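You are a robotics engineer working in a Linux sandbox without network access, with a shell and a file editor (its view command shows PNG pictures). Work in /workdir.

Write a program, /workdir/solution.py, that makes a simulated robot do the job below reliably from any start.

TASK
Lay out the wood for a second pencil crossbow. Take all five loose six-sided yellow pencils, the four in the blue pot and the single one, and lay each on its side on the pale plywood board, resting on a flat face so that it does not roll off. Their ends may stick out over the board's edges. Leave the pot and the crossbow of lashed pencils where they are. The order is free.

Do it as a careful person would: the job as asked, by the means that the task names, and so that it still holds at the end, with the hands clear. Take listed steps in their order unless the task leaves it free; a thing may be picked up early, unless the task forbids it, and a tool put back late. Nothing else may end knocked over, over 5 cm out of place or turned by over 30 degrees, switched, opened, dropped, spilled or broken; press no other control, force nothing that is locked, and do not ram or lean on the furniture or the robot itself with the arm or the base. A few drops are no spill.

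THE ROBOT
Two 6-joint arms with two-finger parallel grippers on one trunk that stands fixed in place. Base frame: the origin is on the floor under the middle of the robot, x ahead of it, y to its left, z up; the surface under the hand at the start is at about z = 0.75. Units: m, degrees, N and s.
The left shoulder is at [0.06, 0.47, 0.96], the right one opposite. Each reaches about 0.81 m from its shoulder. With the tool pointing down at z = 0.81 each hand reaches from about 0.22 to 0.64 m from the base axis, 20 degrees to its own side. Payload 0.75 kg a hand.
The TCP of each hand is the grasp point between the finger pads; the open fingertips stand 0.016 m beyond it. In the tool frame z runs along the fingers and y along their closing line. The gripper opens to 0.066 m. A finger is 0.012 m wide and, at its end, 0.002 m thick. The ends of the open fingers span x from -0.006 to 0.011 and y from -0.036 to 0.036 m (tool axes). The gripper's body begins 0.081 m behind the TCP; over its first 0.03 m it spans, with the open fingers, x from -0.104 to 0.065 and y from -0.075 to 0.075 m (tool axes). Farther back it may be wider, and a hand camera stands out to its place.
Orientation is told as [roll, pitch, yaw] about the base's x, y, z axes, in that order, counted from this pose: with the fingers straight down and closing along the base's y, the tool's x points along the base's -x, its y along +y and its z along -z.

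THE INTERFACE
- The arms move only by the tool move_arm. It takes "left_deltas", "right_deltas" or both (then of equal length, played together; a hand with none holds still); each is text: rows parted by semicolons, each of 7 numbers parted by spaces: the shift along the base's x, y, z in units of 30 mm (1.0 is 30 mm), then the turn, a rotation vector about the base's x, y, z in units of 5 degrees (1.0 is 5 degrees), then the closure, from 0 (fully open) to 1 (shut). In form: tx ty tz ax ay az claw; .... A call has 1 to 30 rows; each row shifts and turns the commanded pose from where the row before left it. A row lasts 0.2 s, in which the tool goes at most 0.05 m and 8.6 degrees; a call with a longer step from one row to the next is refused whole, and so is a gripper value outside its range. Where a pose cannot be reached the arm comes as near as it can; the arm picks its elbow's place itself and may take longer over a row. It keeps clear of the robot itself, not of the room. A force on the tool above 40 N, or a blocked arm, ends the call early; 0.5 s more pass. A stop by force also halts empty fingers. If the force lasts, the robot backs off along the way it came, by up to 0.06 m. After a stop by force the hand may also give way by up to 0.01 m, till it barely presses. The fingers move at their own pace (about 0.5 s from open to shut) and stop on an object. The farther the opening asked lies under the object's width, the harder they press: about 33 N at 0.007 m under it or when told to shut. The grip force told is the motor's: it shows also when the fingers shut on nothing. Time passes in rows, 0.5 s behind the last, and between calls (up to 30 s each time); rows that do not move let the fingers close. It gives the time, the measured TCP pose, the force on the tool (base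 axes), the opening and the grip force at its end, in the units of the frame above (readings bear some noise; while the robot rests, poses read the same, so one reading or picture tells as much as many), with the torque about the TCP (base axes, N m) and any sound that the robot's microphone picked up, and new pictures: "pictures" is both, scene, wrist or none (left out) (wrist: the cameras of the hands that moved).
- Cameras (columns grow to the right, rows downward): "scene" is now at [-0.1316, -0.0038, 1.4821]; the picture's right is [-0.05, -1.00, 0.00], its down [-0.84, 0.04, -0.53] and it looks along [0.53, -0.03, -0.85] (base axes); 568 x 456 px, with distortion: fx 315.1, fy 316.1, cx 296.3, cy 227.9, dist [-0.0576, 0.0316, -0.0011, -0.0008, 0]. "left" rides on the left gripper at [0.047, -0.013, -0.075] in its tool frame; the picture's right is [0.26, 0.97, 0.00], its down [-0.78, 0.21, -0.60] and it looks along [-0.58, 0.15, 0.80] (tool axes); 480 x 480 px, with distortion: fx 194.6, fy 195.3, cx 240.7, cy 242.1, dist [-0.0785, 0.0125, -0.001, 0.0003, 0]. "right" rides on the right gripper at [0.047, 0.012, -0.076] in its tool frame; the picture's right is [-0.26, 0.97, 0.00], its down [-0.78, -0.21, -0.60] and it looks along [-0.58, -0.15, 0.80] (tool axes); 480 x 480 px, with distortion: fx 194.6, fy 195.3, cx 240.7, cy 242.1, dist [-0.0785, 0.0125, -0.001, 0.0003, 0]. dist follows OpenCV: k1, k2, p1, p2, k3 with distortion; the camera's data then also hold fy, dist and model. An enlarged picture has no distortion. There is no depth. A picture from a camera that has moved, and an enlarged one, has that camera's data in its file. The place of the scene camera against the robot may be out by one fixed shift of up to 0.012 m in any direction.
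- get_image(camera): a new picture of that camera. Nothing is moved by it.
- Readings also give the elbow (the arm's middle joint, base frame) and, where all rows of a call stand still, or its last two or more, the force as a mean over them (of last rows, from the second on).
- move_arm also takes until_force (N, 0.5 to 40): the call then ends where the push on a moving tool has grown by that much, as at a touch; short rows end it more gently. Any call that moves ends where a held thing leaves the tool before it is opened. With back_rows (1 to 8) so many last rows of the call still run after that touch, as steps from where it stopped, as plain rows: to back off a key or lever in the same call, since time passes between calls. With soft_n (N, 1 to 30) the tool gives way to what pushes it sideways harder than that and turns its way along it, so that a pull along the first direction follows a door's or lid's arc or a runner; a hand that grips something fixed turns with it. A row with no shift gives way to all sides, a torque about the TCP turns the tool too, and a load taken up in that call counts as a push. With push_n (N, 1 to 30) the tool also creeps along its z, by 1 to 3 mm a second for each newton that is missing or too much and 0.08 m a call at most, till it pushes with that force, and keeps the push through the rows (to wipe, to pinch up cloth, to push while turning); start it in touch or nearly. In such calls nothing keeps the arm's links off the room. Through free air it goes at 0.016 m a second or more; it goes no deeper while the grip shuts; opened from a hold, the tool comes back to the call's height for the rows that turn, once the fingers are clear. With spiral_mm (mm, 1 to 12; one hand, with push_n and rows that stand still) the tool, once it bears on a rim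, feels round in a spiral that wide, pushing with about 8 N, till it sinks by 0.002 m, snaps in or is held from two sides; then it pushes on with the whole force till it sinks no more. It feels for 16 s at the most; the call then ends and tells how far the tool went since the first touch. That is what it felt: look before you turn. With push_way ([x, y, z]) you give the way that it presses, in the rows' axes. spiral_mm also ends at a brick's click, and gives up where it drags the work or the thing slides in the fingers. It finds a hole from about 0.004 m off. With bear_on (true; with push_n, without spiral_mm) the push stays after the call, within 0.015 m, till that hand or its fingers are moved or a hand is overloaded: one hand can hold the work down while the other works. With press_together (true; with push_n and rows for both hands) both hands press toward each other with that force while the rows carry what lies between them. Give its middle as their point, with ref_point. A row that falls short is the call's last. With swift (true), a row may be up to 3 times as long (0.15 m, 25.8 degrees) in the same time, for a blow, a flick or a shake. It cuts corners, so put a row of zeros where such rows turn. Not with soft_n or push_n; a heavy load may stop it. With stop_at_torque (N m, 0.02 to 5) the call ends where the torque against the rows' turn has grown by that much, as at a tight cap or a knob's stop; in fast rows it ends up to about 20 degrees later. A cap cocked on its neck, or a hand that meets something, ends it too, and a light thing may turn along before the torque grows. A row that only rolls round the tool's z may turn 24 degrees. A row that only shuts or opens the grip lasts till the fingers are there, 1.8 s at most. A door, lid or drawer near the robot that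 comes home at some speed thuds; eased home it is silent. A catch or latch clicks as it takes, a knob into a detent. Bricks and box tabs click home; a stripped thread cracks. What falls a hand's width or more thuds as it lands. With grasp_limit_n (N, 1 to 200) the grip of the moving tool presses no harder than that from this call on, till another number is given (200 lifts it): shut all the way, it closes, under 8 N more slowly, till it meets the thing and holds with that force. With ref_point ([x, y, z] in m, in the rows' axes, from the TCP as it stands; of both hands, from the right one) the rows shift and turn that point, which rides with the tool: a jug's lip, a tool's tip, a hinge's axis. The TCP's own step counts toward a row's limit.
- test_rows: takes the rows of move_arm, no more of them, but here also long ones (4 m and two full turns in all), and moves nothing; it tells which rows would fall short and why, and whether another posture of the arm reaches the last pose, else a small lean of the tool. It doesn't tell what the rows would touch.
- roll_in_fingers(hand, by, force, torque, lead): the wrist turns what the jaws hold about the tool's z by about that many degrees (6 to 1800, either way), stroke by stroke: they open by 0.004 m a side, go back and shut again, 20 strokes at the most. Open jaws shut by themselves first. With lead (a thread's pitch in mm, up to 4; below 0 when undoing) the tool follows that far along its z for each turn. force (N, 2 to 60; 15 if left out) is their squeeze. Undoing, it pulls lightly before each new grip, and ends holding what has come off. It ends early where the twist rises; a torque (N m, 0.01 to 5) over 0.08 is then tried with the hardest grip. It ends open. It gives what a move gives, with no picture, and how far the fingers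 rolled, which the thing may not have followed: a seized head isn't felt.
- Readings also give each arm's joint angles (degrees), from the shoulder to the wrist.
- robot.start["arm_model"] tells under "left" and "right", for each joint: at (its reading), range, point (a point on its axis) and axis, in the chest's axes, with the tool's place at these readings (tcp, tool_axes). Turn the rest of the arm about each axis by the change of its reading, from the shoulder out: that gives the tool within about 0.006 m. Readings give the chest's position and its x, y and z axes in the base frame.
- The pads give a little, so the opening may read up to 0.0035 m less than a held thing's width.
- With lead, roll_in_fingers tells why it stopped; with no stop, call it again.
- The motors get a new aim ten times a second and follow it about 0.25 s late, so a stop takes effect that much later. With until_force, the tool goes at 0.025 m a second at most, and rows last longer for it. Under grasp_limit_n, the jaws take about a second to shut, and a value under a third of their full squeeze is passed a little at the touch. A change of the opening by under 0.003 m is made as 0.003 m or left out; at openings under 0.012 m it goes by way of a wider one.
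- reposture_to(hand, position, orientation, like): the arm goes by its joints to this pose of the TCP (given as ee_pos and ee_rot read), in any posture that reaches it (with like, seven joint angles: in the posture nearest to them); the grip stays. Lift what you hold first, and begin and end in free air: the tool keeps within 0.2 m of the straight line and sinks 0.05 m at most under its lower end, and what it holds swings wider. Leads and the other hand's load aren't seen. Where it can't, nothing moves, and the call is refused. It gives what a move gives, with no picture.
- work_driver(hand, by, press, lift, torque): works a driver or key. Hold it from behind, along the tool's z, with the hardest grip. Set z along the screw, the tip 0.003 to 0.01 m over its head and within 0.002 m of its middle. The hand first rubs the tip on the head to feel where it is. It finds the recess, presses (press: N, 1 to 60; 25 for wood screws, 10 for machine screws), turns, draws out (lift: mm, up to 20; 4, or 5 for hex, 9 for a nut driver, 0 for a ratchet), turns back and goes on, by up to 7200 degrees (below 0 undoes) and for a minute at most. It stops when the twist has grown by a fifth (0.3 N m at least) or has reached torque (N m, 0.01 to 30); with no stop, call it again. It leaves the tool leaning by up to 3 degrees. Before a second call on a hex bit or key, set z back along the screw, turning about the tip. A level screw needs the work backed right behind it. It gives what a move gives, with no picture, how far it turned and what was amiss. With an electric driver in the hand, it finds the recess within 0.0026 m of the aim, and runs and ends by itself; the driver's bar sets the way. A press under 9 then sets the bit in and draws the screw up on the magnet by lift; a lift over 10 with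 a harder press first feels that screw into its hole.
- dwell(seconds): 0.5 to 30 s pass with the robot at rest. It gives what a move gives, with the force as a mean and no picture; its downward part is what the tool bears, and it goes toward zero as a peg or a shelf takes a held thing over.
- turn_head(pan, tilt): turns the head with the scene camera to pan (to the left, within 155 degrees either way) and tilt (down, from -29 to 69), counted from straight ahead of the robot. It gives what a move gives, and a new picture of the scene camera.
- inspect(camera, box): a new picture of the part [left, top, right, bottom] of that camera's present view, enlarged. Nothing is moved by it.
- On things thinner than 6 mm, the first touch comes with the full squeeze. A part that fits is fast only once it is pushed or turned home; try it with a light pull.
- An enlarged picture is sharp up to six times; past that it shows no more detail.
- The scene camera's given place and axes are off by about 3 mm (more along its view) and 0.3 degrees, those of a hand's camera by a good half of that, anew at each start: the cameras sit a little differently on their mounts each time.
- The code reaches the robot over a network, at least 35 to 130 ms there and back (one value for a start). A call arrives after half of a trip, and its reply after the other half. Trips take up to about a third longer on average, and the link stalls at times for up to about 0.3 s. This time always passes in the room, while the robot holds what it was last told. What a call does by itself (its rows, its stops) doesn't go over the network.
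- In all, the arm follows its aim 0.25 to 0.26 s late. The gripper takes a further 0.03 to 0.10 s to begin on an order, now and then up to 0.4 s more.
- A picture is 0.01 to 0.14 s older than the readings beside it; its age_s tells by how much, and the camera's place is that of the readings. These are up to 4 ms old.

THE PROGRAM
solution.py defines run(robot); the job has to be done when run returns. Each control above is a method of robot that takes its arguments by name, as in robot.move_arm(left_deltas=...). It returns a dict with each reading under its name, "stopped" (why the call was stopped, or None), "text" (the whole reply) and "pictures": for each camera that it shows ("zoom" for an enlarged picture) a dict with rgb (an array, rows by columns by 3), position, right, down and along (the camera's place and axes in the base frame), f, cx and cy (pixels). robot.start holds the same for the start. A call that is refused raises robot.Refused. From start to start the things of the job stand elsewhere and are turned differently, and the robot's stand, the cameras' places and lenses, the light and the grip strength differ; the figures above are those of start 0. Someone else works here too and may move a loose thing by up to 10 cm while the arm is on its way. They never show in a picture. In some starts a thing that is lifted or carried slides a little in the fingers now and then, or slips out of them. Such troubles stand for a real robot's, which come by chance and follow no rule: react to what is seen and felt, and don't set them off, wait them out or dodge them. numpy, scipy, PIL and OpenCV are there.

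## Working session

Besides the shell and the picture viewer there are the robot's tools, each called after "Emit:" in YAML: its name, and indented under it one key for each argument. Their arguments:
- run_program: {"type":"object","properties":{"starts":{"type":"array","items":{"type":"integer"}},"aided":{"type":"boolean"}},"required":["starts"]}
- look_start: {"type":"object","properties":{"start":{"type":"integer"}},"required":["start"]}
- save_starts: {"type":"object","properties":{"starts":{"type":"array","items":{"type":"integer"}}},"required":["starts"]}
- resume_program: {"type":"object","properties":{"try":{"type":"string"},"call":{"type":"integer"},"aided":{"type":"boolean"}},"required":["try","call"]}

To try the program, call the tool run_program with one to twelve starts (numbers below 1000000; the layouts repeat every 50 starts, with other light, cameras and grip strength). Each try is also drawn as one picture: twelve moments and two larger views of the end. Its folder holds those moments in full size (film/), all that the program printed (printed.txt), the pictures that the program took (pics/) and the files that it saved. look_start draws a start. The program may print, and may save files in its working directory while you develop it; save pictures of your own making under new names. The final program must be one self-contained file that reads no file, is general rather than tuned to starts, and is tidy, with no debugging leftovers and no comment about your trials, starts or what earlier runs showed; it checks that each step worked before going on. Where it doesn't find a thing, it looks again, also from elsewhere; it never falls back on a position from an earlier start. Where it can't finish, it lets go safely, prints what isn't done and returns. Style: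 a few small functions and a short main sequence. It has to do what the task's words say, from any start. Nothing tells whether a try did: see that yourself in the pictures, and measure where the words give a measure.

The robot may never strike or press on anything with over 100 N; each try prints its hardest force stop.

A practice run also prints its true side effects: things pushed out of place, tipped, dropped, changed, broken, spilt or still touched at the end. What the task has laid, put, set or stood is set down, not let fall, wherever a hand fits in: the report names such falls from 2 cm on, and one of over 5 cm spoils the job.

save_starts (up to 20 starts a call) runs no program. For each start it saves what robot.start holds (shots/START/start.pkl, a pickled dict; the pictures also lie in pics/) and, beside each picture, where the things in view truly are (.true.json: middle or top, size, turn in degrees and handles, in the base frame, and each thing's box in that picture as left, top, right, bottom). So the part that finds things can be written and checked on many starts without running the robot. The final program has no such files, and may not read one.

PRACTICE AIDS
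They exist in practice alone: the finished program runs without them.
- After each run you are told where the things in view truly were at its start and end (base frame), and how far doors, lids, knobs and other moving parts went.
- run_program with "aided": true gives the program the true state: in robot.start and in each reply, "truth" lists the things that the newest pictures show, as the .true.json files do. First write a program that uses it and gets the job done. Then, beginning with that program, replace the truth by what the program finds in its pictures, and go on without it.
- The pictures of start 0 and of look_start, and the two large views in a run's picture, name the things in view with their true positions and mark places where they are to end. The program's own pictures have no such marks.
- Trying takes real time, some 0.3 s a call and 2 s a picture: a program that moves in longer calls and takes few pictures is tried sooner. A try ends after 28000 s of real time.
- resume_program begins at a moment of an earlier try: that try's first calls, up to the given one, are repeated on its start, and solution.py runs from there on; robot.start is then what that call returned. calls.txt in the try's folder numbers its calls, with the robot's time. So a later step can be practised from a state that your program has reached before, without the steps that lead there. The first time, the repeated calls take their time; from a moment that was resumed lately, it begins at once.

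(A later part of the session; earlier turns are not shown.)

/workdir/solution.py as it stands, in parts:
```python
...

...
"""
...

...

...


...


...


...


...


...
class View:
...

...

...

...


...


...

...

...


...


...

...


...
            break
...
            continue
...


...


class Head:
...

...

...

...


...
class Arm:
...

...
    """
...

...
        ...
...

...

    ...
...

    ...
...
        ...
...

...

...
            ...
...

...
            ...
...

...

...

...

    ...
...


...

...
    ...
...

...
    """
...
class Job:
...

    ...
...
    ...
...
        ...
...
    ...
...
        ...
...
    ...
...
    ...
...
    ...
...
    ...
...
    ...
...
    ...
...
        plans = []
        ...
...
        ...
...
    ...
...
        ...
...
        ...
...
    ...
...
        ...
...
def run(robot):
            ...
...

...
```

View /workdir/m3.png

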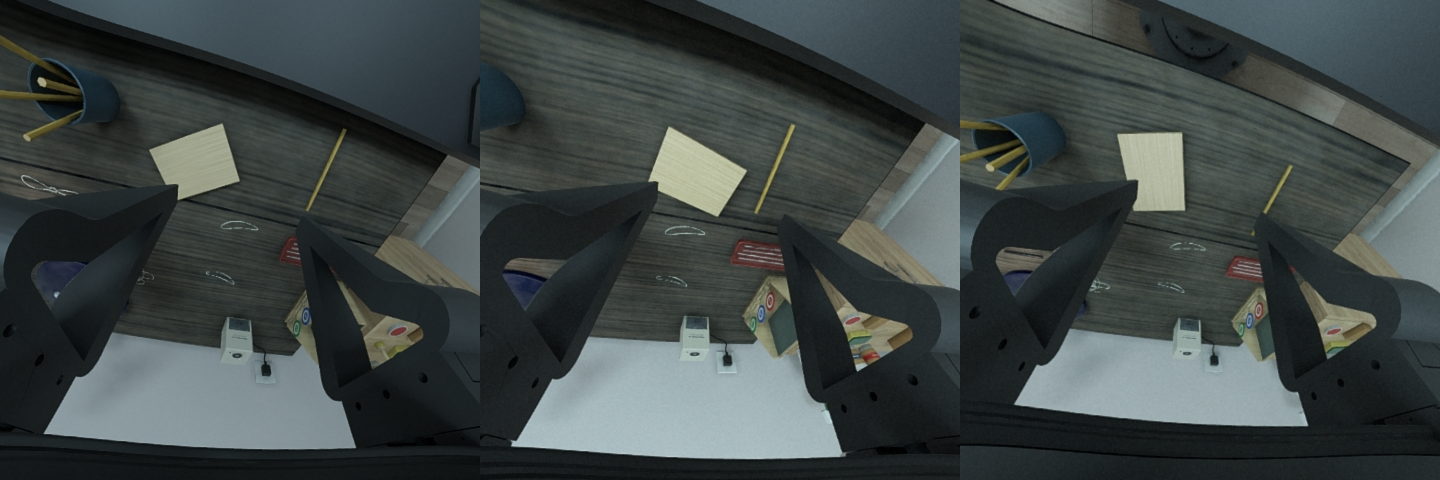

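```bash
cd /workdir
cat > core.py <<'E'
"""Lay the five loose pencils side by side on the plywood board.

Both arms and the scene camera are first calibrated on the board's outline. Then, pencil by
pencil: survey the desk, locate a pencil from several hand-camera views, pick it, lay it down.
Lengths are in metres, angles in degrees.
"""
from collections import namedtuple
from itertools import product

import cv2
import numpy as np
from scipy import ndimage
from scipy.optimize import least_squares, minimize
from scipy.spatial.transform import Rotation

# The things of the job.
COUNT, LENGTH, RADIUS = 5, 0.175, 0.0037
DESK, BOARD_TOP, BOARD_HALF = 0.75, 0.762, np.array([0.075, 0.055])
POT_RADIUS, POT_RIM = 0.037, 0.85
WORK_AREA = (0.16, 0.54, -0.46, 0.46)
SPACING = 0.019

# The robot.
UPPER_ARM, FOREARM, HAND, CRANK = 0.30585, 0.3, 0.1998, 11.227
JOINT_MIN = np.array([-60, -70, 38, -160, 15, -160])
JOINT_MAX = np.array([100, 66, 160, 160, 108, 160])
PARKED = np.array([0.0, -20, 110, 0, 90, 0])
TOOL_DOWN = np.diag([-1.0, 1, -1])
LINK_TO_TOOL = np.array([[0, 0, 1.0], [0, 1, 0], [-1, 0, 0]])
PLATFORM_EDGE, PLATFORM_TOP, FAR_LIMIT = 0.175, 0.835, 0.58
WIDE, READY, LOOSE, SHUT = 0.066, 0.024, 0.014, 0.0
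PINCH = np.array([0.002, 0, 0.0095])
UP = np.array([0, 0, 1.0])

# Spheres (x, y, z, radius) round the hand's bulky parts, in the tool frame, margin included.
HAND_BODY = np.array([(0, y, -0.095, 0.045) for y in (-0.048, 0, 0.048)]
                     + [(-0.08, y, -0.112, 0.042) for y in (-0.012, 0.012)]
                     + [(0.05, 0, -0.083, 0.032), (0, 0, -0.145, 0.05)])

Pencil = namedtuple("Pencil", "centre axis")
Grasp = namedtuple("Grasp", "standoff grip lifted held cost")
Placing = namedtuple("Placing", "hover down spot cost")


class Mishap(Exception):
    """A step did not turn out as planned."""


# ---------------------------------------------------------------- geometry

def norm(v):
    return np.linalg.norm(v, axis=-1)


def unit(v):
    return v / (norm(v)[..., None] + 1e-12)


def euler(order, angles):
    return Rotation.from_euler(order, angles, degrees=True).as_matrix()


def turn(vector):
    return Rotation.from_rotvec(vector, degrees=True).as_matrix()


def turn_between(a, b):
    return Rotation.from_matrix(b @ a.T).as_rotvec(degrees=True)


def along(pencil, count=2):
    """Points from one end of the pencil to the other."""
    return pencil.centre + np.linspace(-0.5, 0.5, count)[:, None] * LENGTH * pencil.axis


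def distance_to(points, a, b):
    share = np.clip((points - a) @ (b - a) / ((b - a) @ (b - a)), 0, 1)
    return norm(points - a - share[..., None] * (b - a))


def gap(pencil, others):
    """Least distance from a pencil's axis to those of the others."""
    return min((distance_to(along(pencil, 60), *along(o)).min() for o in others), default=1.0)


def mismatch(a, b):
    """How far pencil a lies beside pencil b at the worst."""
    return distance_to(along(a, 5)[1:4], *along(b)).max()


def grid(x0, x1, y0, y1, heights, step):
    axes = np.arange(x0, x1, step), np.arange(y0, y1, step), heights
    return np.stack(np.meshgrid(*axes, indexing="ij"), -1).squeeze().astype(np.float32)


def to_board(points, board):
    return (points - [board[0], board[1], 0]) @ euler("z", board[2])


def from_board(points, board):
    return points @ euler("z", board[2]).T + [board[0], board[1], 0]


def outside_board(points, board):
    """Signed distance from the outline of a board at (x, y, yaw)."""
    return (abs(to_board(points, board)[..., :2]) - BOARD_HALF).max(-1)


# ---------------------------------------------------------------- seeing

def camera_axes(picture):
    return np.column_stack([picture["right"], picture["down"], picture["along"]])


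class View:
    """A picture with its camera's pose. Hues count from tint, the board's colour in that camera."""

    def __init__(self, picture, position, axes, tint):
        self.picture, self.position, self.axes = picture, position, axes
        self.rgb = cv2.GaussianBlur(picture["rgb"].astype(np.float32), (0, 0), 0.7) + 4
        r, g, b = np.moveaxis(np.log(self.rgb / tint), -1, 0)
        warmth = (r + g) / 2 - b
        self.pale = self.rgb.min(-1)
        self.blue = np.clip((b - r - 0.45) / 0.2, 0, 1)
        self.yellow = np.clip((warmth - 0.12) / 0.24, 0, 1) * (abs(r - g - 0.07) < 0.13) * (g > -1.9)

    def pixels(self, points):
        pic = self.picture
        x, y, z = np.moveaxis((points - self.position) @ self.axes, -1, 0)
        x, y = x / np.maximum(z, 1e-3), y / np.maximum(z, 1e-3)
        k1, k2, p1, p2, _ = pic.get("dist", np.zeros(5))
        rr = x * x + y * y
        scale = 1 + rr * (k1 + rr * k2) + 2 * (p1 * y + p2 * x)
        return (pic["cx"] + pic["f"] * (x * scale + p2 * rr),
                pic["cy"] + pic.get("fy", pic["f"]) * (y * scale + p1 * rr))

    def sample(self, image, points):
        return ndimage.map_coordinates(image, self.pixels(points)[::-1], order=1)


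def best_fit(score, guess, steps):
    simplex = guess + np.vstack([np.zeros(len(steps)), np.diag(steps)])
    return minimize(lambda x: -score(x), guess, method="Nelder-Mead",
                    options={"initial_simplex": simplex, "maxfev": 200}).x


def board_face(board):
    (a, b), step = BOARD_HALF, 0.002
    return from_board(grid(step / 2 - a, a, step / 2 - b, b, BOARD_TOP, step), board)


def find_board(view):
    """(x, y, yaw) of the palest board-sized patch of the desk, or None."""
    desk = grid(*WORK_AREA, BOARD_TOP, 0.004)
    pale = view.sample(view.pale, desk)
    dark = 1.5 * np.median(pale)
    evidence = np.maximum(view.pale - dark, 0)
    x, y, _ = desk[ndimage.maximum_position(ndimage.gaussian_filter(np.maximum(pale - dark, 0), 11))]

    def score(board):
        return view.sample(evidence, board_face(board)).mean()

    fits = [best_fit(score, np.array([x, y, yaw]), [0.01, 0.01, 15]) for yaw in (0, 60, 120)]
    board = max(fits, key=score)
    return board if (view.sample(view.pale, board_face(board)) > dark).mean() > 0.3 else None


def find_pot(view):
    """The middle of the blue pot's foot, or None."""
    desk = grid(*WORK_AREA, (DESK + POT_RIM) / 2, 0.004)
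    guess = desk[ndimage.maximum_position(ndimage.gaussian_filter(view.sample(view.blue, desk), 8))]
    wall = np.array([(POT_RADIUS * np.cos(a), POT_RADIUS * np.sin(a), z)
                     for a in np.arange(0, 6.28, 0.1) for z in np.linspace(DESK, POT_RIM, 21)])
    evidence = view.blue + 0.5 * view.yellow
    xy = best_fit(lambda p: view.sample(evidence, wall + [*p, 0]).mean(), guess[:2], [0.01, 0.01])
    return np.array([*xy, DESK]) if view.sample(view.blue, wall + [*xy, 0]).mean() > 0.4 else None


def strongest_line(points, weights):
    """The two ends of the best supported unbroken straight run of points."""
    def beside(among, centre, axis):
        return norm(np.cross(among - centre, axis))

    rng = np.random.default_rng(0)
    some = rng.permutation(len(points))[:1500]
    lines = [(a, unit(b - a)) for a, b in rng.choice(points, (600, 2)) if 0.01 < norm(b - a) < LENGTH]
    if not lines:
        return points[0], points[0] + 0.001
    centre, axis = max(lines, key=lambda line: weights[some] @ (beside(points[some], *line) < RADIUS))
    for _ in range(4):
        near = np.flatnonzero(beside(points, centre, axis) < 1.5 * RADIUS)
        near = near[np.argsort(points[near] @ axis)]
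        near = max(np.split(near, 1 + np.flatnonzero(np.diff(points[near] @ axis) > 0.03)), key=len)
        centre = np.average(points[near], axis=0, weights=weights[near])
        spread = points[near] - centre
        axis = np.linalg.eigh(spread.T * weights[near] @ spread)[1][:, -1]
    first, last = np.percentile(spread @ axis, [1, 99])
    return centre + (first - 0.001) * axis, centre + (last + 0.001) * axis


def find_pencils(views, points):
    """The pencils among those points that look yellow in all views, or in all but one."""
    spare = min(1, len(views) - 1)
    yellow = np.empty((len(points), 0))
    for view in views:
        yellow = np.column_stack([yellow, view.sample(view.yellow, points)])
        keep = (yellow < 0.5).sum(1) <= spare
        points, yellow = points[keep], yellow[keep]
    weights, unclaimed, found = (yellow + 0.2).prod(1), yellow >= 0.5, []
    for _ in range(3 * COUNT):
        left = unclaimed.sum(1) > spare
        if left.sum() < 40:
            break
        low, high = sorted(strongest_line(points[left], weights[left]), key=lambda end: end[2])
        axis, seen = unit(high - low), norm(high - low)
        solid = seen > 0.05 and (distance_to(points[left], low, high) < RADIUS).sum() > 1500 * seen
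        unclaimed[distance_to(points, low, high) < 1.5 * RADIUS] = False
        if not solid:
            continue
        found.append(Pencil(high - axis * (LENGTH if axis[2] > 0.3 else seen) / 2, axis))
        for i, view in enumerate(views):
            rays = [unit(p - view.position) for p in (points, low, high)]
            sight = unit(rays[1] + rays[2])
            apart = distance_to(*(ray / (ray @ sight)[..., None] for ray in rays))
            unclaimed[:, i] &= apart * norm(high - view.position) > 1.5 * RADIUS
    return found


def board_outline(view, board):
    """Sight lines, in camera axes, to the outline of the pale patch near the board; its colour."""
    (x, y, _), reach = board, 0.16
    plane = grid(x - reach, x + reach, y - reach, y + reach, BOARD_TOP, 0.0005)
    red = view.sample(view.rgb[..., 0], plane)
    mask = ((red > 0.68 * np.percentile(red, 95)) * 255).astype(np.uint8)
    mask = cv2.morphologyEx(mask, cv2.MORPH_OPEN, cv2.getStructuringElement(cv2.MORPH_ELLIPSE, (21, 21)))
    contours = cv2.findContours(mask, cv2.RETR_EXTERNAL, cv2.CHAIN_APPROX_NONE)[0]
    if not contours:
        raise Mishap("the board is not in the picture")
    columns, rows = max(contours, key=cv2.contourArea)[::8, 0].T
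    inside = plane[mask > 0][::20]
    tint = [np.median(view.sample(view.rgb[..., c], inside)) for c in range(3)]
    return unit(plane[rows, columns] - view.position) @ view.axes, np.array(tint)


class Head:
    """The scene camera. error holds the shift and the turn that correct its given pose."""
    SPREAD = np.array([0.008] * 3 + [0.3] * 3)

    def __init__(self, robot):
        self.robot, self.error, self.tint = robot, np.zeros(6), np.array([190, 195, 165])
        picture = robot.turn_head(pan=0, tilt=57)["pictures"]["scene"]
        corners = np.array(list(product(WORK_AREA[:2], WORK_AREA[2:], [DESK])))
        u, v = View(picture, *self.camera(picture, self.error), self.tint).pixels(corners)
        self.box = [int(u.min()), int(v.min()), int(u.max()), int(v.max())]

    @staticmethod
    def camera(picture, error):
        return picture["position"] + error[:3], turn(error[3:]) @ camera_axes(picture)

    def look(self):
        picture = self.robot.inspect(camera="scene", box=self.box)["pictures"]["zoom"]
        return View(picture, *self.camera(picture, self.error), self.tint)


# ---------------------------------------------------------------- moving

class Arm:
    """One arm, moved along paths of joint angles.

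    error holds six joint offsets (true minus read) and the hand camera's shift and turn.
    """
    SPREAD = np.array([0.7, 0.7, 0.7, 4, 2, 4] + [0.002] * 3 + [0.2] * 3)

    def __init__(self, robot, name):
        self.robot, self.name, self.side = robot, name, 1 if name == "right" else -1
        start = robot.start
        self.shoulder = np.add(start["chest position"], start["arm_model"][name]["point"][1])
        self.error, self.tint = np.zeros(12), np.array([190, 195, 165])
        self.heading, self.trim, self.opening, self.held = np.zeros(6), np.zeros(6), WIDE, None
        self.read(start)
        self.command = self.aim(self.joints)
        place, axes = self.pose(self.reading)
        picture = start["pictures"][name]
        self.mount = axes.T @ (picture["position"] - place), axes.T @ camera_axes(picture)

    def links(self, q):
        """Elbow, wrist and tool axes for joint angles q."""
        elbow = self.shoulder + UPPER_ARM * euler("ZY", [self.side * q[0], q[1] + CRANK])[:, 2]
        forearm = euler("ZY", [self.side * q[0], q[1] + q[2] - 90])
        axes = forearm @ euler("XYX", [self.side * q[3], q[4], self.side * q[5]]) @ LINK_TO_TOOL
        return elbow, elbow + FOREARM * forearm[:, 0], axes

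    def pose(self, q):
        _, wrist, axes = self.links(q)
        return wrist + HAND * axes[:, 2], axes

    def solve(self, place, axes):
        """Joint angles for a tool pose, with the arm stretched out if it is too far."""
        reach = place - HAND * axes[:, 2] - self.shoulder
        span = min(norm(reach), UPPER_ARM + FOREARM - 1e-6)
        swing, rise = np.degrees([np.arctan2(reach[1], reach[0]), np.arcsin(unit(reach)[2])])
        upper, fore = (np.degrees(np.arccos((a * a + span * span - b * b) / (2 * a * span)))
                       for a, b in ((UPPER_ARM, FOREARM), (FOREARM, UPPER_ARM)))
        m = euler("ZY", [swing, fore - rise]).T @ axes @ LINK_TO_TOOL.T
        roll, bend, spin = np.degrees([np.arctan2(m[1, 0], -m[2, 0]), np.arccos(np.clip(m[0, 0], -1, 1)),
                                       np.arctan2(m[0, 1], m[0, 2])])
        return np.array([self.side * swing, 90 - rise - upper - CRANK, upper + fore + CRANK,
                         self.side * roll, bend, self.side * spin])

    def camera(self, picture, error):
        place, axes = self.pose(picture["joints"] + error[:6])
        return place + axes @ (self.mount[0] + error[6:9]), axes @ turn(error[9:]) @ self.mount[1]

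    @property
    def joints(self):
        return self.reading + self.error[:6]

    @property
    def holding(self):
        return self.opening == SHUT and self.width > 0.002

    def read(self, reply):
        axes = euler("xyz", reply[self.name + "_ee_rot"]) @ TOOL_DOWN
        self.reading = self.solve(np.array(reply[self.name + "_ee_pos"]), axes)
        self.width = reply[self.name + "_opening"]

    def aim(self, q):
        """The pose to command so that the joints come to rest at q despite sag and friction."""
        reach = norm((self.links(q)[1] - self.shoulder)[:2])
        sag = np.array([0, 2.92 * reach, 0.35, 0, 0, 0])
        friction = np.array([0.14, 0.26 + 1.75 * reach, 0.38, 0.19, 0.19, 0.2])
        return self.pose(q - self.error[:6] - sag + friction * self.heading + self.trim)

    def follow(self, path, pictures="none"):
        """Go through the joint angles of path, one a row."""
        rows, before = [], self.joints
        for q in path:
            self.heading = np.where(abs(q - before) > 0.02, np.sign(q - before), self.heading)
            place, axes = self.aim(q)
            step = [*(place - self.command[0]) / 0.03, *turn_between(self.command[1], axes) / 5]
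            rows.append(" ".join(f"{x:.5f}" for x in [*step, 1 - self.opening / WIDE]))
            self.command, before = (place, axes), q
        for first in range(0, len(rows), 30):
            self.send(rows[first:first + 30])
        if abs(self.joints - path[-1]).max() > 4:
            self.command = self.aim(self.joints)
            raise Mishap(f"the {self.name} arm did not arrive")

    def send(self, rows, pictures="none"):
        reply = self.robot.move_arm(**{self.name + "_deltas": ";".join(rows)}, pictures=pictures)
        self.read(reply)
        if reply["stopped"]:
            self.command = self.aim(self.joints)
            raise Mishap(f"the {self.name} arm stopped: {reply['stopped']}")
        return reply

    def glide(self, goal, step=0.008):
        """Move the tool in a straight line to its pose at the joint angles goal."""
        (p0, r0), (p1, r1) = self.pose(self.joints), self.pose(goal)
        twist = turn_between(r0, r1)
        shares = np.linspace(0, 1, 2 + int(max(norm(p1 - p0) / step, norm(twist) / 4)))[1:]
        self.follow([self.solve(p0 + s * (p1 - p0), turn(s * twist) @ r0) for s in shares])

    def settle(self, goal):
        """Take out what is left between the reading and the goal."""
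        for _ in range(3):
            if norm(self.pose(goal)[0] - self.pose(self.joints)[0]) < 0.0015:
                break
            short = goal - self.joints
            self.trim += np.where(short * self.heading > 0, 0.7 * short, 0)
            self.follow([goal])

    def set_opening(self, opening, pictures="none"):
        self.opening = opening
        return self.send([f"0 0 0 0 0 0 {1 - opening / WIDE:.5f}"], pictures)

    def look(self):
        picture = dict(self.set_opening(self.opening, "wrist")["pictures"][self.name], joints=self.reading)
        return View(picture, *self.camera(picture, self.error), self.tint)

    def anchor(self, q):
        """Command q outright, so that the rows that follow start from a known pose."""
        self.trim = np.zeros(6)
        place, axes = self.aim(q)
        angles = Rotation.from_matrix(axes @ TOOL_DOWN).as_euler("xyz", degrees=True)
        self.read(self.robot.reposture_to(hand=self.name, position=place.tolist(), orientation=angles.tolist(),
                                          like=np.insert(q, 2, 0).tolist()))
        self.command = place, axes


def in_range(*postures):
    return all((JOINT_MIN <= q).all() and (q <= JOINT_MAX).all() for q in postures)


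def strain(q):
    """A cost that grows as joints near their limits."""
    return (np.maximum(1 - np.minimum(q - JOINT_MIN, JOINT_MAX - q) / 25, 0) ** 2).sum()


def finger_spheres(opening):
    shape = [(-0.002, 0.001, 0.013, 0.003), (0.006, 0.001, 0.013, 0.003), (0.002, 0.003, 0.002, 0.007),
             (0.002, 0.005, -0.014, 0.013), (0, 0.009, -0.036, 0.021), (0, 0.012, -0.062, 0.032)]
    return np.array([(x, side * (opening / 2 + y), z, r) for x, y, z, r in shape for side in (-1, 1)])


def clearance(arm, q, obstacles, opening, held=None):
    """Least distance from the arm at q, and a pencil it holds, to the room and to capsules."""
    elbow, wrist, axes = arm.links(q)
    spheres = [HAND_BODY, finger_spheres(opening)]
    if held:
        spheres.append(np.column_stack([along(held, 20), np.full(20, RADIUS)]))
    spheres = np.vstack(spheres)
    centres = np.vstack([wrist + (spheres[:, :3] + [0, 0, HAND]) @ axes.T, np.linspace(wrist, elbow, 7)[:4]])
    radii = np.append(spheres[:, 3], [0.052] * 4)
    x, _, z = centres.T
    room = [z - np.where(radii > 0.03, BOARD_TOP + 0.005, DESK - 0.005), FAR_LIMIT - x,
            np.hypot(np.maximum(x - PLATFORM_EDGE, 0), np.maximum(z - PLATFORM_TOP, 0))]
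    return (np.min(room + [distance_to(centres, a, b) - r for a, b, r in obstacles], axis=0) - radii).min()


def route(arm, start, goal, obstacles):
    """A clear path of joint angles; the shoulder raises the arm on the way as far as needed."""
    def room(q):
        return clearance(arm, q, obstacles, arm.opening, arm.held)

    def leg(a, b):
        (p0, r0), (p1, r1) = arm.pose(a), arm.pose(b)
        turned = abs(b - a)
        rows = max(turned[:3].sum() / 3.5, (turned[[0, 3, 4, 5]].sum() + abs((b - a)[1:3].sum())) / 7.5)
        shares = np.cumsum([0.3, 0.7] + [1] * int(max(rows - 1, 0)) + [0.7, 0.3])
        return [a + s * (b - a) for s in shares / shares[-1]] if rows > 0 else []

    wanted, tried = min(0.025, 0.8 * room(start), 0.8 * room(goal)), []
    for lifts in sorted(product((0, 8, 18, 32), repeat=2), key=sum):
        a, b = (q - [0, lift, 0, 0, 0, 0] for q, lift in zip((start, goal), lifts))
        path = leg(start, a) + leg(a, b) + leg(b, goal)
        shortfall = sum(max(wanted - room(q), 0) for q in path)
        if shortfall == 0:
            return path
        tried.append((shortfall, path))
    return min(tried, key=lambda t: t[0])[1]


def travel(arm, goal, obstacles):
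    arm.follow(route(arm, arm.joints, goal, obstacles))


# ---------------------------------------------------------------- planning

def viewpoints(arm, target, obstacles, count, spin_weight=0.0):
    """Postures whose hand camera sees the target, clear of the fingers, from well apart."""
    options = []
    for bearing, tilt, spin in product(range(0, 360, 30), (12, 26, 40, 52), range(0, 360, 45)):
        axes = euler("ZYZ", [bearing, tilt, spin]) @ TOOL_DOWN
        q = arm.solve(target - axes @ [0.03, 0, 0.19], axes)
        if in_range(q) and clearance(arm, q, obstacles, WIDE) > 0.025:
            options.append((q, np.append(axes[:, 2], spin_weight * np.radians(q[3:]))))
    if len(options) < count:
        raise Mishap(f"the {arm.name} hand cannot look at {target.round(2)}")
    chosen, last = [], arm.joints
    for _ in range(count):
        def merit(option):
            apart = min((norm(option[1] - other[1]) for other in chosen), default=0)
            return min(apart, 0.75 + 2 * spin_weight) - abs(option[0] - last).sum() / 700
        chosen.append(max(options, key=merit))
        last = chosen[-1][0]
    return [q for q, _ in chosen]


def tool_pose(held, pencil, roll, floor, opening):
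    """The tool's pose that puts held (tool frame) on pencil, the fingertips not under floor.

    roll turns the tool about the pencil, counted from the steepest approach.
    """
    def frame(axis, toward):
        side = unit(np.cross(toward, axis))
        return np.column_stack([axis, side, np.cross(axis, side)])

    axes = turn(roll * pencil.axis) @ frame(pencil.axis, -UP) @ frame(held.axis, UP).T
    place = pencil.centre - axes @ held.centre
    tips = np.array(list(product((-0.005, 0.008), (-opening / 2 - 0.001, opening / 2 + 0.001), [0.016])))
    return place + UP * max(floor - (place + tips @ axes.T)[:, 2].min(), 0), axes


def holds(offsets):
    """Ways to hold a pencil (in the tool frame) at offsets from its middle, each with a cost."""
    for offset, slant, way in product(offsets, (0, 15, 30), (1, -1)):
        axis = euler("y", way * slant * (np.sign(offset) or 1)) @ [way, 0, 0]
        yield Pencil(PINCH - offset * axis, axis), (slant / 40) ** 2 + 8 * abs(offset)


def placings(arm, held, spot, obstacles):
    """The ways in which the arm can lay the held pencil on spot."""
    for way, roll in product((1, -1), (0, -10, 10, -20, 20, -30, 30)):
        floor = spot.centre[2] - RADIUS + 0.0005
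        place, axes = tool_pose(held, Pencil(spot.centre, way * spot.axis), roll, floor, LOOSE)
        down, hover = arm.solve(place, axes), arm.solve(place + 0.025 * (UP - axes[:, 2]), axes)
        if in_range(down, hover) and min(clearance(arm, q, obstacles, LOOSE, held) for q in (down, hover)) > 0:
            yield Placing(hover, down, spot, (roll / 18) ** 2 + strain(down))


def grasps(arm, held, pencil, lift, obstacles):
    """The ways in which the arm can take pencil so that it is held as given."""
    for roll in range(0, 360, 15) if pencil.axis[2] > 0.3 else (0, -12, 12):
        place, axes = tool_pose(held, pencil, roll, along(pencil)[0, 2] - RADIUS - 0.001, SHUT)
        postures = [arm.solve(p, axes) for p in (place - 0.045 * axes[:, 2], place, place + lift)]
        if in_range(*postures):
            room = min(clearance(arm, q, obstacles, READY) for q in np.linspace(*postures[:2], 3))
            if room > 0:
                actual = Pencil(axes.T @ (pencil.centre - place), held.axis)
                awkward = abs(roll) / 8 if pencil.axis[2] <= 0.3 else 0
                yield Grasp(*postures, actual, 0.01 / (room + 0.002) + awkward + max(map(strain, postures)))


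def cheapest(options):
    return min(options, key=lambda option: option.cost, default=None)


def plan_grasp(arm, pencil, lift, spot, obstacles):
    """The best grasp from which the arm can go on to lay the pencil on spot, or None."""
    options = []
    for held, cost in holds([0.055] if pencil.axis[2] > 0.3 else [0, -0.03, 0.03, -0.06, 0.06]):
        placing = cheapest(placings(arm, held, spot, obstacles))
        for grasp in grasps(arm, held, pencil, lift, obstacles) if placing else ():
            way = abs(placing.hover - grasp.lifted).sum() / 400
            options.append(grasp._replace(cost=grasp.cost + cost + placing.cost + way))
    return cheapest(options)


# ---------------------------------------------------------------- the job

class Job:
    """What is known of the desk, and the steps of the work."""

    def __init__(self, robot):
        self.arms = [Arm(robot, "left"), Arm(robot, "right")]
        self.head = Head(robot)
        self.board = self.pot = self.scene = self.row_turn = None
        self.potted = None               # pencils in the pot; None while that is unknown
        self.laid, self.strays = [], []  # lying pencils: done, and still to be laid
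        self.set_down = []               # where pencils were set down, in the board's frame

    def nearest_arms(self, point):
        return sorted(self.arms, key=lambda arm: norm(arm.shoulder - point))

    def obstacles(self, without=None):
        """Capsules (end, end, radius) round the arms' bases, the pot and the pencils."""
        found = [(arm.shoulder - 0.12 * UP, arm.shoulder - 0.03 * UP, 0.09) for arm in self.arms]
        if self.pot is not None:
            for angle in range(0, 360, 30):
                foot = self.pot + euler("z", angle)[:, 0] * (POT_RADIUS - 0.005)
                found.append((foot, foot + (POT_RIM - DESK - 0.005) * UP, 0.01))
            if self.potted is None:
                found.append((self.pot + 0.1 * UP, self.pot + 0.13 * UP, 0.075))
        return found + [(*along(p), RADIUS + 0.004 * p.axis[2]) for p in self.others(without)]

    def others(self, pencil):
        known = self.laid + self.strays + (self.potted or [])
        return [p for p in known if p is not pencil]

    def park(self, arm):
        travel(arm, PARKED, self.obstacles())
        arm.anchor(PARKED)

    def look_round(self, arm, target, count, spin_weight=0.0):
        arm.set_opening(WIDE)
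        views = []
        for q in viewpoints(arm, target, self.obstacles(), count, spin_weight):
            travel(arm, q, self.obstacles())
            views.append(arm.look())
        return views

    def locate(self):
        """Find the board and the pot with the scene camera."""
        self.scene = self.head.look()
        board, pot = find_board(self.scene), find_pot(self.scene)
        if board is None or pot is None:
            raise Mishap("the board or the pot is not to be seen")
        if self.board is not None:
            board[2] -= 180 * round((board[2] - self.board[2]) / 180)
            if norm(pot - self.pot) > 0.008:
                self.potted = None
        self.board, self.pot = board, pot

    def calibrate(self):
        """Fit the errors of both arms and of the scene camera to views of the board's outline."""
        self.locate()
        shots = []
        for arm in self.arms:
            shots += [(arm, v) for v in self.look_round(arm, np.array([*self.board[:2], BOARD_TOP]), 5, 0.4)]
            self.park(arm)
        shots.append((self.head, self.head.look()))
        outlines = [board_outline(view, self.board) for _, view in shots]
        cameras = self.arms + [self.head]
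        spread = np.concatenate([camera.SPREAD for camera in cameras] + [[0.03, 0.03, 5]])

        def unpack(x):
            *errors, shift = np.split(x * spread, np.cumsum([len(c.SPREAD) for c in cameras]))
            return dict(zip(cameras, errors)), self.board + shift

        def misses(x):
            errors, board = unpack(x)
            for (camera, view), (rays, _) in zip(shots, outlines):
                position, axes = camera.camera(view.picture, errors[camera])
                rays = rays @ axes.T
                yield outside_board(position + rays * (BOARD_TOP - position[2]) / rays[:, 2:], board)

        x = np.zeros(len(spread))
        for scale in (0.02, 0.003, 0.0007):
            x = least_squares(lambda x: np.append(np.arctan(np.concatenate(list(misses(x))) / scale), x), x).x
        if max(np.median(abs(miss)) for miss in misses(x)) > 0.0012:
            raise Mishap("the views of the board do not agree")
        for camera, error in unpack(x)[0].items():
            camera.error = error
            camera.tint = np.median([o[1] for shot, o in zip(shots, outlines) if shot[0] is camera], axis=0)

    def scan(self, arm, target):
        """The pencils round target, from three views of the hand camera and the scene camera's."""
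        (x, y, _), reach = target, 0.11
        space = grid(x - reach, x + reach, y - reach, y + reach, np.arange(DESK - 0.004, DESK + 0.19, 0.002), 0.002)
        space = space[(norm(space[..., :2] - self.pot[:2]) > POT_RADIUS) | (space[..., 2] > POT_RIM - 0.01)]
        return find_pencils(self.look_round(arm, target, 3) + [self.scene], space)

    def survey(self):
        """Sort the pencils that the scene camera sees lying into laid ones and strays."""
        self.locate()
        if self.potted is None:
            arm = self.nearest_arms(self.pot)[0]
            found = self.scan(arm, self.pot + 0.13 * UP)
            self.potted = [p for p in found if along(p)[1, 2] > POT_RIM - 0.02]
        plane = grid(*WORK_AREA, BOARD_TOP + RADIUS, 0.0015).reshape(-1, 3)
        for pencil in self.potted:
            eye, ends = self.scene.position, along(pencil)
            shadow = eye + (ends - eye) * (BOARD_TOP + RADIUS - eye[2]) / (ends - eye)[:, 2:]
            plane = plane[distance_to(plane, *shadow) > 0.012]
        lying = find_pencils([self.scene], plane)
        flat = [p for p in lying if outside_board(p.centre, self.board) < -0.006
                and gap(p, [o for o in lying if o is not p]) > RADIUS]
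        self.laid = []
        for ends in self.set_down:
            a, b = from_board(ends, self.board)
            expected = Pencil((a + b) / 2, unit(b - a))
            flat.sort(key=lambda p: mismatch(p, expected))
            if flat and mismatch(flat[0], expected) < 0.014:
                self.laid.append(flat.pop(0))
        self.strays = [p for p in lying if not any(p is done for done in self.laid)]

    def row(self, yaw):
        """Five places side by side on the board, the one farthest from the pot's arm first."""
        axis, across, _ = euler("z", self.board[2] + yaw).T
        middle = np.array([*self.board[:2], BOARD_TOP + RADIUS])
        across *= np.sign(across @ (self.nearest_arms(self.pot)[0].shoulder - middle))
        return [Pencil(middle + SPACING * (i - (COUNT - 1) / 2) * across, axis) for i in range(COUNT)]

    def row_cost(self, yaw):
        arm, obstacles = self.nearest_arms(self.pot)[0], self.obstacles()
        return max(min((cost + placing.cost for held, cost in holds([0.055])
                        for placing in placings(arm, held, spot, obstacles)), default=100)
                   for spot in self.row(yaw)[1::3]) + yaw / 90

    def free_spots(self, pencil=None):
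        """Free places on the board; after them places on the desk that both arms reach."""
        if self.row_turn is None or not self.laid:
            self.row_turn = min((0, 90), key=self.row_cost)
        others = self.others(pencil)
        for least, spot in product((0.016, 0.012), self.row(self.row_turn)):
            nudged = (Pencil(spot.centre + d * np.cross(UP, spot.axis), spot.axis)
                      for d in (0, -0.002, 0.002, -0.004, 0.004, -0.006, 0.006))
            yield from [s for s in nudged if gap(s, others) > least][:1]
        for x, y in product((0.3, 0.36), (0, -0.06, 0.06, -0.12, 0.12, -0.2, 0.2)):
            spot = Pencil(np.array([x, y, DESK + RADIUS]), np.array([1.0, 0, 0]))
            if gap(spot, others) > 0.025 and outside_board(along(spot, 20), self.board).min() > 0.02:
                yield spot

    def way_out(self, pencil):
        """The shift that lifts a pencil free: out of the pot without dragging on its wall."""
        foot = along(pencil)[0]
        if pencil.axis[2] < 0.3 or norm((foot - self.pot)[:2]) > POT_RADIUS + 0.005:
            return 0.05 * UP
        at_rim = foot + pencil.axis * (POT_RIM - foot[2]) / pencil.axis[2]
        return (at_rim - foot) * [0.4, 0.4, 0] + (POT_RIM - DESK + 0.02) * UP

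    def choose(self, pencils):
        """An arm, one of the pencils and a grasp from which it can be laid down."""
        plans = []
        for pencil in pencils:
            obstacles, lift = self.obstacles(pencil), self.way_out(pencil)
            for spot, arm in product(self.free_spots(pencil), self.nearest_arms(pencil.centre)):
                grasp = plan_grasp(arm, pencil, lift, spot, obstacles)
                if grasp:
                    plans.append((arm, pencil, grasp))
                    break
        if not plans:
            raise Mishap("no pencil can be reached")
        return min(plans, key=lambda plan: plan[2].cost)

    def examine(self, stray):
        """A stray pencil's exact pose, from close by."""
        arm = self.nearest_arms(stray.centre)[0]
        self.make_way(arm)
        found = self.scan(arm, stray.centre)
        pencil = min(found, key=lambda p: mismatch(stray, p), default=None)
        if pencil is None or mismatch(stray, pencil) > 0.04:
            raise Mishap("the pencil is no longer where it was seen")
        self.strays = [pencil if p is stray else p for p in self.strays]
        return pencil

    def make_way(self, working=None):
        for arm in self.arms:
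            if arm is not working and abs(arm.joints - PARKED).max() > 5:
                self.park(arm)

    def pick(self, arm, pencil, grasp):
        self.make_way(arm)
        arm.opening = READY
        travel(arm, grasp.standoff, self.obstacles())
        view = arm.look()
        pinched = pencil.centre + pencil.axis * ((PINCH - grasp.held.centre) @ grasp.held.axis)
        stretch = pinched + np.linspace(-0.02, 0.02, 15)[:, None] * pencil.axis
        if view.sample(view.yellow, stretch).mean() < 0.6:
            raise Mishap("the pencil is not in front of the fingers")
        arm.glide(grasp.grip)
        arm.settle(grasp.grip)
        arm.set_opening(SHUT)
        if not arm.holding:
            raise Mishap("the fingers shut on nothing")
        place, axes = arm.pose(arm.joints)
        arm.held = Pencil(axes.T @ (pencil.centre - place) * [1, 0, 1], unit(axes.T @ pencil.axis * [1, 0, 1]))
        self.strays = [p for p in self.strays if p is not pencil]
        self.potted = [p for p in self.potted if p is not pencil]
        arm.glide(grasp.lifted, 0.012)

    def lay(self, arm):
        obstacles = self.obstacles()
        options = (cheapest(placings(arm, arm.held, spot, obstacles)) for spot in self.free_spots())
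        placing = next(filter(None, options), None)
        if placing is None:
            raise Mishap("there is no place to lay the pencil")
        travel(arm, placing.hover, obstacles)
        arm.trim[:] = 0
        near = placing.down + 0.2 * (placing.hover - placing.down)
        arm.glide(near)
        arm.settle(near)
        arm.glide(placing.down, 0.003)
        arm.settle(placing.down)
        arm.set_opening(LOOSE)
        arm.held = None
        self.set_down.append(to_board(along(placing.spot), self.board))
        arm.glide(placing.hover, 0.005)

    def back_off(self):
        for arm in self.arms:
            if not arm.holding and abs(arm.joints - PARKED).max() > 5:
                arm.held = None
                arm.set_opening(max(arm.opening, LOOSE))
                place, axes = arm.pose(arm.joints)
                arm.glide(arm.solve(place - 0.04 * axes[:, 2], axes))


def run(robot):
    job = Job(robot)
    for arm in job.arms:
        job.park(arm)
    job.calibrate()
    for _ in range(2 * COUNT):
        try:
            job.make_way()
            job.survey()
            if not job.strays and not job.potted:
                break
            from_pot = not job.strays
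            arm, pencil, grasp = job.choose(job.potted if from_pot else [job.examine(job.strays[0])])
            job.pick(arm, pencil, grasp)
            job.lay(arm)
            job.make_way()
            if from_pot:
                job.potted = None
        except Mishap as mishap:
            print(mishap)
            job.back_off()
            job.make_way()
            job.potted = None
    print(f"{len(job.laid)} of {COUNT} pencils lie on the board")
E
cat > dbg.py <<'E'


# ======== debug wrapper
import pickle, time, traceback
np.set_printoptions(suppress=True, precision=4, linewidth=200)
_S = dict(truth={}, time=0, views=[], t0=time.time())
def _p(*a): print(f"[{_S['time']:.0f}s #{_S.get('n',0)}]", *a)
def _mm(v): return (np.array(v) * 1000).round(1)
class _Spy:
    def __init__(s, r): s.r = r; s.start = r.start; s.Refused = r.Refused; s.note(r.start)
    def note(s, x):
        _S['time'] = x.get('time', _S['time'])
        if x.get('truth') and x.get('pictures'):
            names = {t['name'] for t in x['truth']}
            for n in names: _S['truth'][n] = [t for t in x['truth'] if t['name'] == n]
        if x.get('stopped'): _p('STOPPED', x['stopped'])
        for l in x.get('text', '').split('\n'):
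            if 'reach' in l or 'sound' in l or 'hear' in l or 'short' in l: _p('TEXT', l[:200])
    def __getattr__(s, n):
        def f(**k):
            x = getattr(s.r, n)(**k); _S['n'] = _S.get('n', 0) + 1; s.note(x); _S['last'] = x; return x
        return f
def _err(p):
    T = _S['truth'].get('yellow pencil')
    if not T: return ''
    t = min(T, key=lambda t: norm(p.centre - t['centre'])); return f"err {_mm(p.centre - t['centre'])} tilt {t['tilt']}"
def _wrap(cls, name, after):
    f = getattr(cls, name)
    def g(self, *a, **k):
        t = time.process_time(); r = f(self, *a, **k); _S['cpu'] = round(time.process_time() - t, 1); after(self, r, *a); return r
    setattr(cls, name, g)
def _keep(self, v, *a): _S['views'].append(dict(n=_S['n'], cam=getattr(self, 'name', 'scene'), picture=v.picture, position=v.position, axes=v.axes, tint=self.tint, truth=dict(_S['truth'])))
_wrap(Arm, 'look', _keep); _wrap(Head, 'look', _keep)
_wrap(Job, 'calibrate', lambda s, r: _p('calib', *[f"\n   {a.name} {a.error[:6].round(2)} {_mm(a.error[6:9])} {a.error[9:].round(2)}" for a in s.arms], _mm(s.head.error[:3]), s.head.error[3:].round(2), 'cpu', _S['cpu']))
def _survey(s, r):
    T = _S['truth']; e = ''
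    if T: e = f"board err {_mm(s.board[:2] - T['plywood board'][0]['centre'][:2])} {(s.board[2] - T['plywood board'][0]['yaw'] + 90) % 180 - 90:.1f} pot err {_mm(s.pot[:2] - T['pencil pot'][0]['centre'][:2])}"
    _p('survey', s.board.round(3), s.pot[:2].round(3), e, 'potted', len(s.potted or []), 'strays', [p.centre.round(3) for p in s.strays], 'laid', [(*_mm(to_board(p.centre, s.board)[:2]).round().tolist(), round((np.degrees(np.arctan2(p.axis[1], p.axis[0])) - s.board[2] + 45) % 180 - 45)) for p in s.laid])
_wrap(Job, 'survey', _survey)
_wrap(Job, 'scan', lambda s, r, *a: _p('scan cpu', _S['cpu'], *[f"\n   {p.centre.round(3)} lean {np.degrees(np.arccos(p.axis[2])):.1f} {_err(p)}" for p in r]))
_wrap(Job, 'choose', lambda s, r, *a: _p('choose', r[0].name, r[1].centre.round(3), 'q', r[2].grip.round(), 'held', _mm(r[2].held.centre), r[2].held.axis.round(2), 'cost', round(r[2].cost, 2), 'row', s.row_turn, 'cpu', _S['cpu']))
def _at(tag):
    return lambda s, r, g, *a: _p('  ', tag, 'off', _mm(s.pose(s.joints)[0] - s.pose(g)[0]), 'dq', (s.joints - g).round(2), 'F', _S['last'].get(s.name + '_ft_force'), 'w', s.width, *(['q', g.round()] if tag == 'settle' else []))
_wrap(Arm, 'glide', _at('glide')); _wrap(Arm, 'settle', _at('settle'))
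_run = run
def run(robot):
    try: _run(_Spy(robot))
    except Exception: traceback.print_exc()
    pickle.dump(_S['views'], open('views.pkl', 'wb'))
    print('real', round(time.time() - _S['t0']), '\n' * 2100)
E
cat > mk.sh <<'E'
#!/bin/sh
cd /workdir; if [ "$1" = dbg ]; then cat core.py dbg.py > solution.py; else cp core.py solution.py; fi; python3 -c "import solution"
E
chmod +x mk.sh; ./mk.sh dbg; cat > t1.py <<'E'
from core import *
import pickle,json,time
for s in range(20):
    d=pickle.load(open(f'shots/{s}/start.pkl','rb')); T={t['name']:t for t in json.load(open(f'shots/{s}/pics/000_scene.true.json'))['things']}
    p=d['pictures']['scene']; v=View(p,p['position'],camera_axes(p),np.array([190,195,165])); t=time.time()
    b=find_board(v); pot=find_pot(v)
    print(s,((b[:2]-T['plywood board']['centre'][:2])*1000).round(),round((b[2]-T['plywood board']['yaw']+90)%180-90,1),None if pot is None else ((pot-T['pencil pot']['centre'])[:2]*1000).round(),round(time.time()-t,1))
E
python3 t1.py
```

```text
0 [ 3. -2.] 0.3 [2. 1.] 0.1
1 [14.  7.] -0.1 None 0.1
2 [9. 3.] 0.4 [8. 7.] 0.1
3 [-2. -6.] 0.5 [-3. -5.] 0.1
4 [-4. -1.] 0.3 [-5.  4.] 0.1
5 [8. 5.] -0.0 [ 5. 12.] 0.1
6 [-1.  1.] -0.3 [-2.  6.] 0.1
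7 [5. 5.] -0.2 None 0.1
8 [3. 4.] 0.3 None 0.1
9 [ 1. -1.] 0.5 [-2.  5.] 0.1
10 [ 1. -4.] 0.3 None 0.1
11 [10. -1.] 0.5 [8. 1.] 0.1
12 [ 9. -1.] -0.3 [ 5. -0.] 0.1
13 [-2. -4.] -0.4 [-3. -3.] 0.1
14 [0. 1.] 0.6 [-1.  2.] 0.1
15 [ 4. -2.] -0.1 [3. 1.] 0.1
16 [2. 3.] -0.0 [0. 9.] 0.1
17 [5. 3.] 0.7 [3. 9.] 0.1
18 [11.  2.] -0.4 [9. 4.] 0.1
19 [8. 7.] -0.3 [5. 8.] 0.1
```

```bash
cd /workdir; sed -i 's/(b - r - 0.45) \/ 0.2/(b - r - 0.4) \/ 0.3/; s/wall + \[\*xy, 0\]).mean() > 0.4/wall + [*xy, 0]).mean() > 0.2/' core.py; python3 t1.py | cut -d']' -f2- | tr '\n' ' '; ./mk.sh dbg
```

```text
 0.3 [2. 1.] 0.1  -0.1 [15. 12.] 0.1  0.4 [8. 7.] 0.1  0.5 [-3. -5.] 0.1  0.3 [-5.  5.] 0.1  -0.0 [ 5. 12.] 0.1  -0.3 [-2.  7.] 0.1  -0.2 [ 6. 11.] 0.1  0.3 [ 3. 13.] 0.1  0.5 [-1.  5.] 0.1  0.3 [1. 1.] 0.1  0.5 [8. 1.] 0.1  -0.3 [ 5. -0.] 0.1  -0.4 [-4. -3.] 0.1  0.6 [-0.  2.] 0.1  -0.1 [3. 2.] 0.1  -0.0 [0. 9.] 0.1  0.7 [3. 9.] 0.1  -0.4 [10.  4.] 0.1  -0.3 [5. 8.] 0.1 
```

Emit:
run_program:
  starts: [2]
  aided: true

```text
start 2: the program ran to its end; ended at 476 s after 177 calls; force stops 0; side effects: none; picture: runs/005_start2/film.png
truly, at the start (base frame, m): yellow pencil middle [0.328, -0.227, 0.84], turned -90.0 degrees; plywood board middle [0.31, 0.022, 0.756], turned 54.0 degrees; yellow pencil middle [0.347, -0.192, 0.84], turned -90.0 degrees; yellow pencil middle [0.311, -0.173, 0.84], turned -90.0 degrees; yellow pencil middle [0.293, -0.208, 0.84], turned -90.0 degrees; yellow pencil middle [0.34, 0.25, 0.754], turned -90.0 degrees; rubber band middle [0.509, 0.109, 0.751]; pencil pot middle [0.32, -0.2, 0.8], turned -90.0 degrees; knotted rubber band middle [0.524, -0.294, 0.751]; knotted rubber band middle [0.517, -0.355, 0.751];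 spare plastic dart middle [0.518, 0.333, 0.756], turned -88.0 degrees; rubber band middle [0.682, 0.1, 0.751]; spare plastic dart middle [0.533, 0.333, 0.756], turned -89.0 degrees; spare plastic dart middle [0.548, 0.324, 0.756], turned -90.0 degrees; red dart tray middle [0.54, 0.33, 0.758], turned -90.0 degrees; lamp head middle [0.728, -0.306, 1.219], turned to 0.0 degrees (shut -50.0, open 25.0)
truly, at the end (base frame, m): yellow pencil middle [0.339, -0.003, 0.765], turned -35.0 degrees; plywood board middle [0.312, 0.021, 0.756], turned 55.0 degrees; yellow pencil middle [0.312, 0.017, 0.765], turned -36.0 degrees; yellow pencil middle [0.326, 0.008, 0.766], turned -35.0 degrees; yellow pencil middle [0.292, 0.027, 0.766], turned -134.0 degrees; yellow pencil middle [0.278, 0.043, 0.766], turned -35.0 degrees; pencil pot middle [0.321, -0.2, 0.8], turned -90.0 degrees; spare plastic dart middle [0.518, 0.333, 0.756], turned -88.0 degrees; spare plastic dart middle [0.533, 0.333, 0.756], turned -89.0 degrees; red dart tray middle [0.54, 0.33, 0.758], turned -90.0 degrees; spare plastic dart middle [0.548, 0.324, 0.756], turned -90.0 degrees; spare plastic dart middle [0.562, 0.331, 0.756], turned -91.0 degrees; rubber band middle [0.509, 0.109, 0.751]; knotted rubber band middle [0.524, -0.294, 0.751]; red target paddle middle [0.659, 0.374, 0.807], turned to -0.0 degrees (shut 0.0, open 92.0)
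truly, parts that move: lamp head turns from -50 (shut) to 25 (open) degrees: 0 at the start, 0 to 0 on the way, 0 at the end; clothes peg lever turns from 0 (shut) to 19 (open) degrees: -0 at the start, -0 to -0 on the way, -0 at the end; red target paddle turns from 0 (shut) to 92 (open) degrees: -0 at the start, -0 to -0 on the way, -0 at the end; clothes peg lever turns from 0 (shut) to 19 (open) degrees: -0 at the start, -0 to -0 on the way, -0 at the end; clothes peg lever turns from 0 (shut) to 19 (open) degrees: -0 at the start, -0 to -0 on the way, -0 at the end; blue target paddle turns from 0 (shut) to 92 (open) degrees: -0 at the start, -0 to -0 on the way, -0 at the end
 7.]
[449s #166]    glide off [-0.2  0.3  0.1] dq [ 0.05  0.03 -0.1  -0.06  0.13  0.11] F [8.4, 13.4, -7.3] w 0.0138
[476s #177] scan cpu 0.4
[476s #177] survey [ 0.311  0.02  55.314] [ 0.333 -0.204] board err [-1.  -1.2] 0.3 pot err [12.2 -4.2] potted 0 strays [] laid [(-0.0, 40.0, 0), (-4.0, 20.0, 1), (-1.0, -2.0, -1), (0.0, -20.0, 0), (-2.0, -36.0, 0)]
5 of 5 pencils lie on the board
real 376
```

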